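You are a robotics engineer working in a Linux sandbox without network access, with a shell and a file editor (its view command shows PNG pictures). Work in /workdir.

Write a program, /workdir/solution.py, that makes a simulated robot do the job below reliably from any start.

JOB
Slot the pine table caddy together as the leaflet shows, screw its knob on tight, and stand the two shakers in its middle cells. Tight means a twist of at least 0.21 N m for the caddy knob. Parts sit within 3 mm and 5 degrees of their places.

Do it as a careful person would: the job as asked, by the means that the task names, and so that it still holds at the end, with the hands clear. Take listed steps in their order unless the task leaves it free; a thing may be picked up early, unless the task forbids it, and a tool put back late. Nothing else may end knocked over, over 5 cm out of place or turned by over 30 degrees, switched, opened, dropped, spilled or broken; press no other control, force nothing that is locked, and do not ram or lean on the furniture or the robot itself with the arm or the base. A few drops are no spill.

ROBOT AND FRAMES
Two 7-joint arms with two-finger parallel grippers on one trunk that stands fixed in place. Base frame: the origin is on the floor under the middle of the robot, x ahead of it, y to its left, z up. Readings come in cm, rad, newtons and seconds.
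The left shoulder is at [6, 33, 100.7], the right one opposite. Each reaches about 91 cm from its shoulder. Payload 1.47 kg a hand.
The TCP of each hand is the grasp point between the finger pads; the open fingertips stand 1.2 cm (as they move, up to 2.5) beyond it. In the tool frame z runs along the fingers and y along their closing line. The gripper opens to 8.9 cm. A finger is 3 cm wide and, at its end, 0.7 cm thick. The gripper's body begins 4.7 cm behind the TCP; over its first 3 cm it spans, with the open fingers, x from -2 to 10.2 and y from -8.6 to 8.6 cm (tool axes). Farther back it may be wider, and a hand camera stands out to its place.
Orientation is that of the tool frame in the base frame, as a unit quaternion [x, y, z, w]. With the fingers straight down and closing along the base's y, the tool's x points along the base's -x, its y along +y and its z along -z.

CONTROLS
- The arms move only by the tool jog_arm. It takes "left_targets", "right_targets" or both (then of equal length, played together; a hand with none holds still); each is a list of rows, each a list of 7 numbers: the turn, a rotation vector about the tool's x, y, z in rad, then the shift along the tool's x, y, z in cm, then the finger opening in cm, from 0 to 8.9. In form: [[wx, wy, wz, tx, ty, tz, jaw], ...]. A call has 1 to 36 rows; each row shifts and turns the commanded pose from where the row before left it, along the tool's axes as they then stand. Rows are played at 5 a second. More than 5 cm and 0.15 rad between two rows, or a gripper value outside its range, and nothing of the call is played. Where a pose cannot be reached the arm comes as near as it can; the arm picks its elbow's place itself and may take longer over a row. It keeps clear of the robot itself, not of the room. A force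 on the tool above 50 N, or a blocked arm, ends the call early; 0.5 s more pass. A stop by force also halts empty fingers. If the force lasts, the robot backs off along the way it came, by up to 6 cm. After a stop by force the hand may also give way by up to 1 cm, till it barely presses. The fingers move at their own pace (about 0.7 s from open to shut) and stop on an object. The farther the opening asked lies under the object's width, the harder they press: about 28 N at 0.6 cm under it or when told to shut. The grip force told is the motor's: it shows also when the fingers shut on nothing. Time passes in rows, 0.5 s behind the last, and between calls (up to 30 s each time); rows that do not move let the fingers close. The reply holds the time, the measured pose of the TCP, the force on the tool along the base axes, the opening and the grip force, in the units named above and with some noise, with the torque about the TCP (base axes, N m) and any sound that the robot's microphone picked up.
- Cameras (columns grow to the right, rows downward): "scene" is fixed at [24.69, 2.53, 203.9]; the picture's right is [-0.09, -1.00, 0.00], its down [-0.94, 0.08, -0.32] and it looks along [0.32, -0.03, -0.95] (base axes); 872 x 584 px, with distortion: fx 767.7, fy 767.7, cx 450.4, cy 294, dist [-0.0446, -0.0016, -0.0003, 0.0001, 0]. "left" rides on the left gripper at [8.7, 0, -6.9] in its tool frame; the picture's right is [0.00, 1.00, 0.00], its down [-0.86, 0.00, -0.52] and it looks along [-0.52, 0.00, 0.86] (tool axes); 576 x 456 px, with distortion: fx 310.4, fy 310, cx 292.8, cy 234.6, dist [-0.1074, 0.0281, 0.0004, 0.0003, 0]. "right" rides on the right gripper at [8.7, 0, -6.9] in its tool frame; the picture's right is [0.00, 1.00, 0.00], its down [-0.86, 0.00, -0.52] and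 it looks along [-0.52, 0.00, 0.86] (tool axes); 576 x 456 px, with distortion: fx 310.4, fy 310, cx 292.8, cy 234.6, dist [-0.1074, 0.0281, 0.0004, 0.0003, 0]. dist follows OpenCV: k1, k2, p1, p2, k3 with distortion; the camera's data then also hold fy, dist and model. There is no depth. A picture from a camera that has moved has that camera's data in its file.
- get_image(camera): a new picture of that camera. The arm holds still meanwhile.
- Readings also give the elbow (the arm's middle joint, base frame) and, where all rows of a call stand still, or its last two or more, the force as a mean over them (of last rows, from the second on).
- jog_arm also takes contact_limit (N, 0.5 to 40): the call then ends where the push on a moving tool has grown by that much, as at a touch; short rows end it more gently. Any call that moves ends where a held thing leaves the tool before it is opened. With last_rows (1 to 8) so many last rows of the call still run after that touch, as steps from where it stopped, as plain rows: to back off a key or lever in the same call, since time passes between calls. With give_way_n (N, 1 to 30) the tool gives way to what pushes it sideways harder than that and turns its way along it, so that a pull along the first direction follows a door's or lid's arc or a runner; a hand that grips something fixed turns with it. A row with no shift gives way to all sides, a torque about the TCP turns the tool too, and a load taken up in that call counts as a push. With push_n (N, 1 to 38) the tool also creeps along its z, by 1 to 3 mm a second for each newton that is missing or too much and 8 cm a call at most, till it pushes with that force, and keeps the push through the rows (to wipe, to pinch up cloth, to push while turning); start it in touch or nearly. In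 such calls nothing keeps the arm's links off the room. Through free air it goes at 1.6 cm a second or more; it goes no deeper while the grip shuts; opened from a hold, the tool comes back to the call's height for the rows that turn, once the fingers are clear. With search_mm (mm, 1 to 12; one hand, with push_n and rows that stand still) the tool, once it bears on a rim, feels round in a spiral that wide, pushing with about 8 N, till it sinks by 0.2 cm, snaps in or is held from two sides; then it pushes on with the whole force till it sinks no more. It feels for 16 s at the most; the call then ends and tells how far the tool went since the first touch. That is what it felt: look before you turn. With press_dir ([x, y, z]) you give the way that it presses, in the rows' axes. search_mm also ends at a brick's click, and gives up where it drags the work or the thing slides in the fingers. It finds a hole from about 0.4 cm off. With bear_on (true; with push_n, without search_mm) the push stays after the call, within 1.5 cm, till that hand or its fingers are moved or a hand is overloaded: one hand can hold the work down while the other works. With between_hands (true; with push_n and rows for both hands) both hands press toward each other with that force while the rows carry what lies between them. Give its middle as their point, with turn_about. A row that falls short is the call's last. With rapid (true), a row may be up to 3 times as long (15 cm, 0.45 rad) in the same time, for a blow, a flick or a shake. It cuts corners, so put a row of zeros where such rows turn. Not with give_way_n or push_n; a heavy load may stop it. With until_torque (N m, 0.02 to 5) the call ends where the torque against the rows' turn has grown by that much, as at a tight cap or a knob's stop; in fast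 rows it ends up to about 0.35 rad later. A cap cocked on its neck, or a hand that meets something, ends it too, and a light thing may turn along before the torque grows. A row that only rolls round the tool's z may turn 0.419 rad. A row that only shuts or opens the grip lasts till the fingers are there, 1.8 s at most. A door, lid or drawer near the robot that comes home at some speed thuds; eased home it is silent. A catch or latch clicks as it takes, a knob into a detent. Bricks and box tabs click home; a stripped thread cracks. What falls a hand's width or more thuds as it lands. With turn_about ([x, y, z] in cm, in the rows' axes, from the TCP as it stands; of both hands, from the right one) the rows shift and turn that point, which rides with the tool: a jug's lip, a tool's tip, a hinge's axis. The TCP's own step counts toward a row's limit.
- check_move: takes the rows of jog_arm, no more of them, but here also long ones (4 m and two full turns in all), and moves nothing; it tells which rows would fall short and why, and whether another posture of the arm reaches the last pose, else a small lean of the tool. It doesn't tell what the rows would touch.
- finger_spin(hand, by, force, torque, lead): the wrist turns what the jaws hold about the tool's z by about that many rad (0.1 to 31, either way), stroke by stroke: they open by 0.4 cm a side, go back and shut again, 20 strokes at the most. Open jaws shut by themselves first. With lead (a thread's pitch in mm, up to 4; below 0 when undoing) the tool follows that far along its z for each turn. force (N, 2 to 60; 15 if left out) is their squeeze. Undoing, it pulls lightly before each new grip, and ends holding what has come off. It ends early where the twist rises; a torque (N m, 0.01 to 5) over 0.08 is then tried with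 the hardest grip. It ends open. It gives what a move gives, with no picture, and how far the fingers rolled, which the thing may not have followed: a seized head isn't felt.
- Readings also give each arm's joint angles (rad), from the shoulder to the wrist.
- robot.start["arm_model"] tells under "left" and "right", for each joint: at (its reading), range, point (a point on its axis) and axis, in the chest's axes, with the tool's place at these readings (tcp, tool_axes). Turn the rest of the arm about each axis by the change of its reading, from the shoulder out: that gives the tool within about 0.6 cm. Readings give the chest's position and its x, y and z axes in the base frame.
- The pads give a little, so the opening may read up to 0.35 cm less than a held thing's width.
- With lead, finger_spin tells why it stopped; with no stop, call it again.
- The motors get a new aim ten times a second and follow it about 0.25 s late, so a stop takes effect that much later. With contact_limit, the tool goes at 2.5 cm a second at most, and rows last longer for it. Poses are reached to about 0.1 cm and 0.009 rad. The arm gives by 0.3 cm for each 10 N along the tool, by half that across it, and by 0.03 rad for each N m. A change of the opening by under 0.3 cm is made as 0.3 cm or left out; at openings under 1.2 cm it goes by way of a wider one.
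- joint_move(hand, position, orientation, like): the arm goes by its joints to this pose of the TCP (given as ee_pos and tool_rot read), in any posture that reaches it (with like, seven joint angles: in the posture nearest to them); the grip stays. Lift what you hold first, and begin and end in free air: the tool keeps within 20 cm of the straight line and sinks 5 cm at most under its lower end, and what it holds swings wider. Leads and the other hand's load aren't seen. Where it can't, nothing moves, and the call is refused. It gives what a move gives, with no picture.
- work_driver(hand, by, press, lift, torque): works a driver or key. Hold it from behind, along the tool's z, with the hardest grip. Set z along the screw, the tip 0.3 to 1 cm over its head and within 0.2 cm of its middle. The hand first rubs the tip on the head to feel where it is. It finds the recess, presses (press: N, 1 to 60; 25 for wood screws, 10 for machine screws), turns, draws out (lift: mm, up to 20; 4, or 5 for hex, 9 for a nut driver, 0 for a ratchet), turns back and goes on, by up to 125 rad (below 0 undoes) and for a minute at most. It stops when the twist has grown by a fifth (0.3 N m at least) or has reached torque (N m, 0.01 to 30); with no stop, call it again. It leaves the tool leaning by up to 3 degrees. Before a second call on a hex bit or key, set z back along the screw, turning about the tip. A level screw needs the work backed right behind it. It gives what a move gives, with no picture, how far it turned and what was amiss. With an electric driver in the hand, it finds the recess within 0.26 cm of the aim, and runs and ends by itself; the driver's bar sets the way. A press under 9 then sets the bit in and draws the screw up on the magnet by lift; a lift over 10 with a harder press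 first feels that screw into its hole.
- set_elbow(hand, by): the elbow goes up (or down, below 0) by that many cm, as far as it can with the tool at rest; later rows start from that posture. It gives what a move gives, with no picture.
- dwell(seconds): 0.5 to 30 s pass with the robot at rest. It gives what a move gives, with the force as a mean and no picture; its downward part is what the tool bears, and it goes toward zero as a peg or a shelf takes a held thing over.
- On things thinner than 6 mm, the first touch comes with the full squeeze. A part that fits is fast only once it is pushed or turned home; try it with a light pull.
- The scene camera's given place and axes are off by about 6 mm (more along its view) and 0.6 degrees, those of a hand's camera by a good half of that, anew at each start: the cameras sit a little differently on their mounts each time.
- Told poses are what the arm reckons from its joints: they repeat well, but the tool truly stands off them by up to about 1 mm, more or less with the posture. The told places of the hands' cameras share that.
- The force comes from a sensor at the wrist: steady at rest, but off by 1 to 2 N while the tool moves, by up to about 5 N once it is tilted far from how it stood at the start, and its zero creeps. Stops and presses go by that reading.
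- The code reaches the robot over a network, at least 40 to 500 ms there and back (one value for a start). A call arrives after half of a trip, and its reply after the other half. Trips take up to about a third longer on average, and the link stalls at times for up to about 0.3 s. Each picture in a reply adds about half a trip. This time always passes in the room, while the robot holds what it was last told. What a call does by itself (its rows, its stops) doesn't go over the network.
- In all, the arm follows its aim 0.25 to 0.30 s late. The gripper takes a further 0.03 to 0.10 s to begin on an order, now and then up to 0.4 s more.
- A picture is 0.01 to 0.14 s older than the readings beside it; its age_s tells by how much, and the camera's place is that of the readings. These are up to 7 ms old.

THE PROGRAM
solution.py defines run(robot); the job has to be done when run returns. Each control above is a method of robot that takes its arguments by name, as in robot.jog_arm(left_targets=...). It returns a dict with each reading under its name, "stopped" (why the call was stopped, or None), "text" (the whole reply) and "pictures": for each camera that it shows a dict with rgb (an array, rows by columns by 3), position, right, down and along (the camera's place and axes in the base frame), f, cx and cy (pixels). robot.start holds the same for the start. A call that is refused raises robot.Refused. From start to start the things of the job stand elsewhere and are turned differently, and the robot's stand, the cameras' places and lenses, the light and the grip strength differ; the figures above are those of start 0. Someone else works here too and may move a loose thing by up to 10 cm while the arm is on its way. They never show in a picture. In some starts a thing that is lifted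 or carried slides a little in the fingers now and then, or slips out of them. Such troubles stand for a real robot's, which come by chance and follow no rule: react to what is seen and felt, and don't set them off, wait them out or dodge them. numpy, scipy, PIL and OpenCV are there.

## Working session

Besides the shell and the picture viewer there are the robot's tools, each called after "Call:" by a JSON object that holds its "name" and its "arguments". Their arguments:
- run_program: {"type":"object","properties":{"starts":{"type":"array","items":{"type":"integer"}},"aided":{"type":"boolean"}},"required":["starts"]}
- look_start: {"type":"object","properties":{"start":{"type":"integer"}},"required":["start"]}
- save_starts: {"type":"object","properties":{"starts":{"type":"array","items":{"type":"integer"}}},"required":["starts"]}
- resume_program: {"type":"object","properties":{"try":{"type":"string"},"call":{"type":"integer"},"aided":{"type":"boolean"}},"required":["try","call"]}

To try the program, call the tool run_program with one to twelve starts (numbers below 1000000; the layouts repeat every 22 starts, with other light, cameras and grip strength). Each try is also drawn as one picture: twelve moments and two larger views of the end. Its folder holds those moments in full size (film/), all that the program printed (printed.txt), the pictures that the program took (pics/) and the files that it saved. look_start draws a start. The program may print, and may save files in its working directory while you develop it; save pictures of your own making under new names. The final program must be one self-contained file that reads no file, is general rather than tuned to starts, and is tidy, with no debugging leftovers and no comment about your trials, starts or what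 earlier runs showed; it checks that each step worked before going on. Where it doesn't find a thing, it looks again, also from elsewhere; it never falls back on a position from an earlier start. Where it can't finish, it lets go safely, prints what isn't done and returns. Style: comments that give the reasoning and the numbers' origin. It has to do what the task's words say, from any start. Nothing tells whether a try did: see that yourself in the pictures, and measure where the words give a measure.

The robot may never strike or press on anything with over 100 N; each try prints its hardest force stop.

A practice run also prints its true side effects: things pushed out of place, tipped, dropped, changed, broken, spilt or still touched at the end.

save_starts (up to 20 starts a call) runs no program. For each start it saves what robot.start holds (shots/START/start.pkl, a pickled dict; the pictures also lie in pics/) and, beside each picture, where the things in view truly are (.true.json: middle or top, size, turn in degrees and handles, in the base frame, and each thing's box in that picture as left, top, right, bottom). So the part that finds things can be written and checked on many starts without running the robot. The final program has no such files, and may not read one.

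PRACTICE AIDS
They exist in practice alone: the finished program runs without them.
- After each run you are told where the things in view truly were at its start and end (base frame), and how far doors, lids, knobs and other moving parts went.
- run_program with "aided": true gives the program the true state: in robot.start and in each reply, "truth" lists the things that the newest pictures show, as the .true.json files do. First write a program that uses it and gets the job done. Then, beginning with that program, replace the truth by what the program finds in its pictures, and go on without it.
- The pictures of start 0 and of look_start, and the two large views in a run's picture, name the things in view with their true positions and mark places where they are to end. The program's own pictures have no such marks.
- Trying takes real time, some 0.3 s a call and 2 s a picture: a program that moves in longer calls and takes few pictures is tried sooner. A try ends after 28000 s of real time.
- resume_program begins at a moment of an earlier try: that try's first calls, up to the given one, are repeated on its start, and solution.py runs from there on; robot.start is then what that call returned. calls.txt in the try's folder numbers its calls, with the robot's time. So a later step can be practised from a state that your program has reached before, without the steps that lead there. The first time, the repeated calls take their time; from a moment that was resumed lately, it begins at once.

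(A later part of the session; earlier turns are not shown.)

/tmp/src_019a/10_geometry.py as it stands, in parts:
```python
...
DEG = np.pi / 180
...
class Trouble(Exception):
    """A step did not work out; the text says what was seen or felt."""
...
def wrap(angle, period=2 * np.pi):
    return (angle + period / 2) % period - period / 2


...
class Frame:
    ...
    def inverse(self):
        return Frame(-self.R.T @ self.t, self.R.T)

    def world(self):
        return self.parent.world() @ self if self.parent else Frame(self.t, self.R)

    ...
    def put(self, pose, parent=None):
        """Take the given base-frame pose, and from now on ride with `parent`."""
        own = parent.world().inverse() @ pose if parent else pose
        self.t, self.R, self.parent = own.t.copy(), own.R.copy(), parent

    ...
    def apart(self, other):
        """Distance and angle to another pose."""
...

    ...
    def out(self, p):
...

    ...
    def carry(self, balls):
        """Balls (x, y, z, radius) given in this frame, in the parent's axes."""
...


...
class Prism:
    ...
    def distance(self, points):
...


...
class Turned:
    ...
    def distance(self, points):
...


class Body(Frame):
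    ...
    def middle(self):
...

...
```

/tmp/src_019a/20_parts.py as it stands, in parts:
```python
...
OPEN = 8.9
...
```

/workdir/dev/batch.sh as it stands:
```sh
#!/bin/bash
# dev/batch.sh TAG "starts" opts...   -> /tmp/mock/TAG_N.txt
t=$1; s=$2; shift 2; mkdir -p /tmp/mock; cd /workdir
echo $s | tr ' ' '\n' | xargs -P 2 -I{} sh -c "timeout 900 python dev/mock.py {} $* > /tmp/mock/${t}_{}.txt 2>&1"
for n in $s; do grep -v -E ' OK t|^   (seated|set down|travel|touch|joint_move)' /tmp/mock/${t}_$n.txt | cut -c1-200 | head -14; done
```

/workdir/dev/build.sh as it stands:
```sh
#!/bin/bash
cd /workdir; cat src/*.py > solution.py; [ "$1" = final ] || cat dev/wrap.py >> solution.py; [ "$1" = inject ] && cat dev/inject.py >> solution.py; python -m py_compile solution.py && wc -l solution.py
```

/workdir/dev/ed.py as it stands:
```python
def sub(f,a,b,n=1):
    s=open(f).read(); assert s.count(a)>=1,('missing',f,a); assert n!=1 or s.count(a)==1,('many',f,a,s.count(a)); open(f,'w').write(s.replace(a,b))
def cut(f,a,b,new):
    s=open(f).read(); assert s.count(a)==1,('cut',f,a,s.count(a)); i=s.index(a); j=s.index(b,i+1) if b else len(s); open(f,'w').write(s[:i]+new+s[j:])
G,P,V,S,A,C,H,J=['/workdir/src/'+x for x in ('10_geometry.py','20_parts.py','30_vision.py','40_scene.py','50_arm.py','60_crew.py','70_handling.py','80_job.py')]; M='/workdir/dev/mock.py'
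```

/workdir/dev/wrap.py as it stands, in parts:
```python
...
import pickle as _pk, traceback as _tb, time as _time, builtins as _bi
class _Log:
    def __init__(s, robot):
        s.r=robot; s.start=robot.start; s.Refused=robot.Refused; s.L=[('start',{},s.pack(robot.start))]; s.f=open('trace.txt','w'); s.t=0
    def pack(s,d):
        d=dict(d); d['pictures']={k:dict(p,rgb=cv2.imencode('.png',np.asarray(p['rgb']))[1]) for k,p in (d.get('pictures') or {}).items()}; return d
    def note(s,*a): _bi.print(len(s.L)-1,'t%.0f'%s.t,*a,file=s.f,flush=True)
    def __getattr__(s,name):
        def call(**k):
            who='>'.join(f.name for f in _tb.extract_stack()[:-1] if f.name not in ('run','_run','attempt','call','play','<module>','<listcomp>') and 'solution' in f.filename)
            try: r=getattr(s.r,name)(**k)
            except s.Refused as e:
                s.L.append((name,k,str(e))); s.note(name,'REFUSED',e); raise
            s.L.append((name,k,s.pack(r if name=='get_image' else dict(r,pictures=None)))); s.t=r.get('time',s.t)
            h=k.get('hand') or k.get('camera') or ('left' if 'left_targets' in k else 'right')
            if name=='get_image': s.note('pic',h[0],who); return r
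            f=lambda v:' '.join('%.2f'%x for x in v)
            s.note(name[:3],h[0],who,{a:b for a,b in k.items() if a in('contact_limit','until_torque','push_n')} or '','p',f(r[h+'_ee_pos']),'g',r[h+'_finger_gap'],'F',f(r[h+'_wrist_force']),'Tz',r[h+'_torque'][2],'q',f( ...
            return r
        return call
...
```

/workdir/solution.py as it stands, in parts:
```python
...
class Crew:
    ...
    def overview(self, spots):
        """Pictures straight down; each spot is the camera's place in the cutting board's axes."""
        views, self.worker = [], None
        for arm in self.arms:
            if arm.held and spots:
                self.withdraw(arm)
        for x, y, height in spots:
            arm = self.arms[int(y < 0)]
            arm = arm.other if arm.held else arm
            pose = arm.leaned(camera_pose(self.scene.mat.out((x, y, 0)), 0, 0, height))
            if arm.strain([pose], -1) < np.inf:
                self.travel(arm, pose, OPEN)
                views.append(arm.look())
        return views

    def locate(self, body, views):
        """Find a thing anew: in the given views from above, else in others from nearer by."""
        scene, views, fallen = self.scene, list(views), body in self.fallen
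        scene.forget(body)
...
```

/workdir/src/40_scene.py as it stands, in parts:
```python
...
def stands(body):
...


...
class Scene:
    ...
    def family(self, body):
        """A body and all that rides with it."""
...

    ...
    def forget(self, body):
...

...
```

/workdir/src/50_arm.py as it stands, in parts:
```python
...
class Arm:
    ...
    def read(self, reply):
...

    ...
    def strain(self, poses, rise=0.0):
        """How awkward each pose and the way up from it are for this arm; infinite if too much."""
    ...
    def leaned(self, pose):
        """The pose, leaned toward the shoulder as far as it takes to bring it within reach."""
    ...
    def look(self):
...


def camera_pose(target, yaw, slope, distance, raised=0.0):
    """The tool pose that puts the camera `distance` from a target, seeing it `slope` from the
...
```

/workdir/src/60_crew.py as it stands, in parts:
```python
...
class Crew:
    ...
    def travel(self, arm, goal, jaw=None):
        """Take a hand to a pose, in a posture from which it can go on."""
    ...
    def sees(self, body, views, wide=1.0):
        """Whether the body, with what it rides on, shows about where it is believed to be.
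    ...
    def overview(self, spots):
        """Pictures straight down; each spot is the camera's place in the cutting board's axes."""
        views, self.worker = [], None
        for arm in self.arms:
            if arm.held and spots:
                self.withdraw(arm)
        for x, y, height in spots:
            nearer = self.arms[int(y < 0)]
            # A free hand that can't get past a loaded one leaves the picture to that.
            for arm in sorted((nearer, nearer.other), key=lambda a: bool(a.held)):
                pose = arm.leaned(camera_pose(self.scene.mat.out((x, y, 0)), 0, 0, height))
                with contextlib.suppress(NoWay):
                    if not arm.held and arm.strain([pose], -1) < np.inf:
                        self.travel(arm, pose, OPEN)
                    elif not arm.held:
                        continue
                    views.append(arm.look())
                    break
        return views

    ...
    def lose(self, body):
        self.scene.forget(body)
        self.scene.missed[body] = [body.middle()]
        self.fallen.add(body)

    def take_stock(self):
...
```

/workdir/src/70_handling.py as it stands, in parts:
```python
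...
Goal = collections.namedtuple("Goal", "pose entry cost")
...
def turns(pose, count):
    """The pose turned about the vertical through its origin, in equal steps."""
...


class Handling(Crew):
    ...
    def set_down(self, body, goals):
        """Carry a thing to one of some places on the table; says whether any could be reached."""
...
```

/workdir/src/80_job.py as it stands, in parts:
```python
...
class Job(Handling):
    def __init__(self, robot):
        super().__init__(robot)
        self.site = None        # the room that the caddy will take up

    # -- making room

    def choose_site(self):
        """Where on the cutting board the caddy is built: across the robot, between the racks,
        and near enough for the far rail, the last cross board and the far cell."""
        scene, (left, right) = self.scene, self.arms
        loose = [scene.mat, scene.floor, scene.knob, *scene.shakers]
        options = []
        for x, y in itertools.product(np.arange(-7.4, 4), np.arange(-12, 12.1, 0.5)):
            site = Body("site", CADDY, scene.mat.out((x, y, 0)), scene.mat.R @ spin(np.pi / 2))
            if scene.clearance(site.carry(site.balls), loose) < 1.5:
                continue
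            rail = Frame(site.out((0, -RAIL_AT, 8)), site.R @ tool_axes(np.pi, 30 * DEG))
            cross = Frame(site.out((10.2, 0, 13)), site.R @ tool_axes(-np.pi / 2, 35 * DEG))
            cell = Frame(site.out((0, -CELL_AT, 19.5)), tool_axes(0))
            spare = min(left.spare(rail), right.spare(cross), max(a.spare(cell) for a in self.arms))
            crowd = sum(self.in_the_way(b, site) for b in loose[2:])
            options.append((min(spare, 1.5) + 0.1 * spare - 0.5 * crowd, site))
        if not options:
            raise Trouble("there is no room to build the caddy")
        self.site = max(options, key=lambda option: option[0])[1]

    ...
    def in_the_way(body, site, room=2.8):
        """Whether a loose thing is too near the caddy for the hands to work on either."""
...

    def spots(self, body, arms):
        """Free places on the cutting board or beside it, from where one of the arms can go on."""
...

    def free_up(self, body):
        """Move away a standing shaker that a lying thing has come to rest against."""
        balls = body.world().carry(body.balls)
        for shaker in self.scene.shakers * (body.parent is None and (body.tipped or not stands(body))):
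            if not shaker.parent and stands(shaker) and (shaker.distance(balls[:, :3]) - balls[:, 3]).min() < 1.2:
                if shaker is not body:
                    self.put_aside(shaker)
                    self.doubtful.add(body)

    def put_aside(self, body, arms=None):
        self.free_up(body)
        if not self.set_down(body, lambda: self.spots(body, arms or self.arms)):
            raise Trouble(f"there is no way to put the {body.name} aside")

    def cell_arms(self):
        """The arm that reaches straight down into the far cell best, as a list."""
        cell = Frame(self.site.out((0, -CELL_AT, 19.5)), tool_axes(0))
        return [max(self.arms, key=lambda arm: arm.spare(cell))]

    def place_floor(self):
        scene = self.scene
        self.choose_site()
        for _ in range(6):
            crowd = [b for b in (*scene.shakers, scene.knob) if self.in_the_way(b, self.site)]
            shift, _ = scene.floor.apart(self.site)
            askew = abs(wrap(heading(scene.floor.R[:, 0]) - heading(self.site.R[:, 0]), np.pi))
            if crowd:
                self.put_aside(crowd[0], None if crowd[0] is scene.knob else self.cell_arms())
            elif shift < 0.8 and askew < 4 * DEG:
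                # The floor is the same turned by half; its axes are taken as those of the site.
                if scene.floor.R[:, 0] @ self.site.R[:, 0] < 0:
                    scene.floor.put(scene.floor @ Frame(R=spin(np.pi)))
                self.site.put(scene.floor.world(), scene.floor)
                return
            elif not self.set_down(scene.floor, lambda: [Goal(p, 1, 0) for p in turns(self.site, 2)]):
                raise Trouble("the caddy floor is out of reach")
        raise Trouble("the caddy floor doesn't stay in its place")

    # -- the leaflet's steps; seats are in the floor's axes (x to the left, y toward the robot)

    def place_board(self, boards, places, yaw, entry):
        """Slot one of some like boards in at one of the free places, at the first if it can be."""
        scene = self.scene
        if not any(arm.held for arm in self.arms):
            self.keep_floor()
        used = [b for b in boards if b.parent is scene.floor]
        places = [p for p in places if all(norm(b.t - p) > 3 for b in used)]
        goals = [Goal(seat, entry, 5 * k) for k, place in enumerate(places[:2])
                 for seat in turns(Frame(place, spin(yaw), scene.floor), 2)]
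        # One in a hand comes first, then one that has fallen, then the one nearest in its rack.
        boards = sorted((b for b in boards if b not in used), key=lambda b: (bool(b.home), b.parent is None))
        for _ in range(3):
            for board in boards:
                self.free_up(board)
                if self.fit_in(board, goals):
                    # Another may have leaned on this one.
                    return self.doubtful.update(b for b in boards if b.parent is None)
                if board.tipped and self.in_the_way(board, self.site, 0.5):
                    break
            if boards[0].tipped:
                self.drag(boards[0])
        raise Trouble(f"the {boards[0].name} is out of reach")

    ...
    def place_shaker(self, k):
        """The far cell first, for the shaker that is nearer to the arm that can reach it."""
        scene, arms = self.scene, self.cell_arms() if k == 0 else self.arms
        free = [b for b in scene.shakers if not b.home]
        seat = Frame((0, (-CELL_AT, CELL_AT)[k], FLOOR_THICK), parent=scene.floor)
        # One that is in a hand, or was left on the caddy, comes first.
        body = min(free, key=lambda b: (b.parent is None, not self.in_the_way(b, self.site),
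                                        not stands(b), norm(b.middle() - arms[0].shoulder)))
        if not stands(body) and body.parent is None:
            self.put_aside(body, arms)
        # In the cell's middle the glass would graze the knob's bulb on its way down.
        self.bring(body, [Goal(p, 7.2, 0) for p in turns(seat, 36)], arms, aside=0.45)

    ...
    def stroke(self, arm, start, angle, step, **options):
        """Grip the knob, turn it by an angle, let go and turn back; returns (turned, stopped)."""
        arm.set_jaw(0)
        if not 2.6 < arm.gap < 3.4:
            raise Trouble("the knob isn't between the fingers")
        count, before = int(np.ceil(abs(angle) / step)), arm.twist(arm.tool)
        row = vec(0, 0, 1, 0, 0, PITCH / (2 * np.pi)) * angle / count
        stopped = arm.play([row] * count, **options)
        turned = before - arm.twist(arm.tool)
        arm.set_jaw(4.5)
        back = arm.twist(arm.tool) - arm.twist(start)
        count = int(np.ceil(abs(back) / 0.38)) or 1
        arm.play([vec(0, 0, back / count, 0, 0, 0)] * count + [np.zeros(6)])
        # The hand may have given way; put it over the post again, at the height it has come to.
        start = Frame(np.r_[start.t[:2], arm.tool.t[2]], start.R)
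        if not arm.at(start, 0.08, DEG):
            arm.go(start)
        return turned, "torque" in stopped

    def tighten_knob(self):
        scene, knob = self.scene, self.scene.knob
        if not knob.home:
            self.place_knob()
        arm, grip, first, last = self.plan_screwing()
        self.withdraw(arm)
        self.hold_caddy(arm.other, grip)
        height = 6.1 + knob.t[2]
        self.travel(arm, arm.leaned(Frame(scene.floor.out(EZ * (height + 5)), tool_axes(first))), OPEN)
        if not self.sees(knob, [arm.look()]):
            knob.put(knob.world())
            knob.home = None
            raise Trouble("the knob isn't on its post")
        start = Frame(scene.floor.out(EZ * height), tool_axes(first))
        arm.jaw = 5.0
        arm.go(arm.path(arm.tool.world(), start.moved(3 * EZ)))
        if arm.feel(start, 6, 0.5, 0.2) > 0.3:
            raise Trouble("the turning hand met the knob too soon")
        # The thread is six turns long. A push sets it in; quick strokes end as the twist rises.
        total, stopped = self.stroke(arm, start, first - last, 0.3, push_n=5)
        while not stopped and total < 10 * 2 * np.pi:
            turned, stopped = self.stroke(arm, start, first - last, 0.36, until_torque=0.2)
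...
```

```bash
cd /workdir; python - <<'E'
exec(open('dev/ed.py').read())
cut(C,"            nearer = self.arms[int(y < 0)]","        return views",'''            arm = self.arms[int(y < 0)]
            arm = arm.other if arm.held else arm
            # A hand that can't get past the other's load looks from nearer its own side.
            for shift in (0, 13, 26):
                pose = arm.leaned(camera_pose(self.scene.mat.out((x, y + shift * arm.sign, 0)), 0, 0, height))
                with contextlib.suppress(NoWay):
                    if arm.strain([pose], -1) < np.inf:
                        self.travel(arm, pose, OPEN)
                        views.append(arm.look())
                        break
''')
cut(J,"    def free_up(self, body):","    def cell_arms",'''    def put_aside(self, body, arms=None):
        if not self.set_down(body, lambda: self.spots(body, arms or self.arms)):
            raise Trouble(f"there is no way to put the {body.name} aside")

    def make_room(self, body, room=1.5):
        """Put aside what would hinder the work on a body: what a hand still holds, what is at
        the caddy, and a standing shaker that the body has fallen against."""
        scene = self.scene
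        fallen = not body.parent and (body.tipped or not stands(body))
        for other in sorted((*scene.shakers, scene.knob), key=lambda b: (not b.parent, not stands(b))):
            if other is body or other.home or any(arm.held is body for arm in self.arms):
                continue
            balls = body.world().carry(body.balls)
            against = fallen and stands(other) and (other.distance(balls[:, :3]) - balls[:, 3]).min() < 1.2
            if other.parent or against or self.in_the_way(other, self.site, room):
                self.put_aside(other, None if other is scene.knob else self.cell_arms())
                self.doubtful.update([body] * int(against))

''')
cut(J,"    def place_floor(self):","    # -- the leaflet's steps",'''    def place_floor(self):
        floor = self.scene.floor
        self.choose_site()
        # A bare floor is the same turned by half; its axes are then taken as those of the site.
        sites = turns(self.site, 1 if self.scene.family(floor)[1:] else 2)
        for _ in range(4):
            self.make_room(floor, 2.8)
            for site in sites:
                if not floor.parent and np.all(np.less(floor.apart(site), (0.8, 4 * DEG))):
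                    floor.put(floor @ site.inverse() @ self.site)
                    self.site.put(floor.world(), floor)
                    self.laid_at = floor.world()
                    return
            if not self.set_down(floor, lambda: [Goal(site, 1, 0) for site in sites]):
                raise Trouble("the caddy floor is out of reach")
        raise Trouble("the caddy floor doesn't stay in its place")

    def keep_floor(self):
        """Bring the floor back if it has been moved, since the far cell is at the end of the
        arms' reach. Once cross boards are in, the fingers can't get at the post."""
        floor = self.scene.floor
        moved = floor.parent or np.any(np.greater(floor.world().apart(self.laid_at), (2, 8 * DEG)))
        if moved and len(self.scene.family(floor)) <= 3:
            self.place_floor()

''')
sub(J,"""        self.site = None        # the room that the caddy will take up
""","""        self.site = None        # the room that the caddy will take up
        self.laid_at = None     # where its floor was laid
""")
sub(J,"""        loose = [scene.mat, scene.floor, scene.knob, *scene.shakers]
""","""        loose = [scene.knob, *scene.shakers]
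""")
sub(J,"site.carry(site.balls), loose) < 1.5","site.carry(site.balls), [scene.mat, *scene.family(scene.floor), *loose]) < 1.5")
sub(J,"for b in loose[2:])","for b in loose)")
sub(J,"        if not any(arm.held for arm in self.arms):\n            self.keep_floor()","        if not any(arm.held in boards for arm in self.arms):\n            self.keep_floor()")
sub(J,"self.free_up(board)","self.make_room(board)")
sub(J,"self.free_up(body)","self.make_room(body)")
sub(J,"""        if not stands(body) and body.parent is None:
            self.put_aside(body, arms)""","""        if not stands(body) and body.parent is None:
            self.make_room(body)
            self.put_aside(body, arms)""")
sub(J,"""        if not 2.6 < arm.gap < 3.4:
""","""        if not 2.6 < arm.gap < 3.4:
            self.lose(self.scene.knob)
""")
sub(J,"""        if not self.sees(knob, [arm.look()]):
            knob.put(knob.world())
            knob.home = None
            raise Trouble("the knob isn't on its post")
""","""        if not self.sees(scene.floor, [arm.look()]):
            raise Trouble("the caddy isn't where it was")
""")
sub(C,"""        self.scene.forget(body)
        self.scene.missed[body] = [body.middle()]
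""","""        self.scene.forget(body)
        body.put(body.world())
        body.home, self.scene.missed[body] = None, [body.middle()]
""")
# dev: time cap
sub('dev/wrap.py',"        def call(**k):\n","        def call(**k):\n            if s.t>CAP: raise SystemError('CAP')\n")
sub('dev/wrap.py',"class _Log:","CAP=1300\nclass _Log:")
E
timeout 560 dev/batch.sh a "1 12 7 18"; grep -h END /tmp/mock/a_{1,12,7,18}.txt
```

```text
1 END torque 0.31 t 609 jm 8 in caddy 10 [array([ 0.02, -3.58,  1.4 ]), array([-0.  ,  3.55,  1.4 ])]
12 END torque 0.31 t 587 jm 7 in caddy 10 [array([0.  , 3.57, 1.4 ]), array([ 0.01, -3.56,  1.4 ])]
7 END torque 0.31 t 605 jm 10 in caddy 10 [array([-0.01, -3.55,  1.4 ]), array([-0.  ,  3.57,  1.4 ])]
18 END torque 0.31 t 586 jm 10 in caddy 10 [array([-0.  ,  3.58,  1.4 ]), array([ 0.  , -3.54,  1.4 ])]
1 END torque 0.31 t 609 jm 8 in caddy 10 [array([ 0.02, -3.58,  1.4 ]), array([-0.  ,  3.55,  1.4 ])]
12 END torque 0.31 t 587 jm 7 in caddy 10 [array([0.  , 3.57, 1.4 ]), array([ 0.01, -3.56,  1.4 ])]
7 END torque 0.31 t 605 jm 10 in caddy 10 [array([-0.01, -3.55,  1.4 ]), array([-0.  ,  3.57,  1.4 ])]
18 END torque 0.31 t 586 jm 10 in caddy 10 [array([-0.  ,  3.58,  1.4 ]), array([ 0.  , -3.54,  1.4 ])]
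```

```bash
cd /workdir; (timeout 570 python dev/drops.py 18 cases=2:0,3:0,3:1,2:2,6:0 > /tmp/d18.txt 2>&1 &); timeout 560 python dev/drops.py 12 cases=7:0,9:0,9:1,9:2 > /tmp/d12.txt 2>&1; sleep 5; cat /tmp/d18.txt /tmp/d12.txt | cut -c1-420
```

```text
18 s2 r0 FAIL ho1 t74 cpu34 [3.09 5.08 1.48] [-0.06 -0.99 -0.15] | ns) | ~~~~~~~~~^^^^^^^^^^^^^^^^^^^^^^^^^^^^^^^^^ | File "/workdir/src/50_arm.py", line 205, in play | stopped = self.call("jog_arm", **{self.side + "_targets": rows[first:first + 36]}, **options) | File "/workdir/src/50_arm.py", line 186, in call | reply = getattr(self.robot, control)(**arg
18 s2 r2 ok ho0 t31 cpu5 
18 s3 r0 FAIL ho1 t77 cpu35 [-4.62 17.77  2.18] [-0.1   0.97 -0.22] | ns) | ~~~~~~~~~^^^^^^^^^^^^^^^^^^^^^^^^^^^^^^^^^ | File "/workdir/src/50_arm.py", line 205, in play | stopped = self.call("jog_arm", **{self.side + "_targets": rows[first:first + 36]}, **options) | File "/workdir/src/50_arm.py", line 186, in call | reply = getattr(self.robot, control)(**
18 s3 r1 FAIL ho1 t81 cpu31 [-7.91  8.91  1.8 ] [ 0. -1.  0.] | ns) | ~~~~~~~~~^^^^^^^^^^^^^^^^^^^^^^^^^^^^^^^^^ | File "/workdir/src/50_arm.py", line 205, in play | stopped = self.call("jog_arm", **{self.side + "_targets": rows[first:first + 36]}, **options) | File "/workdir/src/50_arm.py", line 186, in call | reply = getattr(self.robot, control)(**argume
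18 s6 r0 ok ho1 t93 cpu42 [-5.35 -7.25  6.4 ] [ 0. -1.  0.]
12 s7 r0 ok ho0 t67 cpu29 [  1.45 -24.05   2.25] [ 0.01 -0.89  0.46]
12 s9 r0 FAIL ho0 t46 cpu55 [-10.16  -7.16   5.  ] [ 0. -0.  1.] | there is no way to put the knob aside
12 s9 r1 FAIL ho0 t45 cpu36 [ -1.74 -20.25   1.39] [-0.96 -0.29  0.07] | there is no way to put the knob aside
12 s9 r2 FAIL ho0 t65 cpu61 [-9.58 -0.49  5.04] [-0.02 -0.03  1.  ] | there is no way to put the knob aside
```

```bash
cd /workdir && wc -l src/*.py
```

```text
     8 src/00_head.py
   337 src/10_geometry.py
   158 src/20_parts.py
   425 src/30_vision.py
   293 src/40_scene.py
   297 src/50_arm.py
   322 src/60_crew.py
   599 src/70_handling.py
   341 src/80_job.py
  2780 total
```

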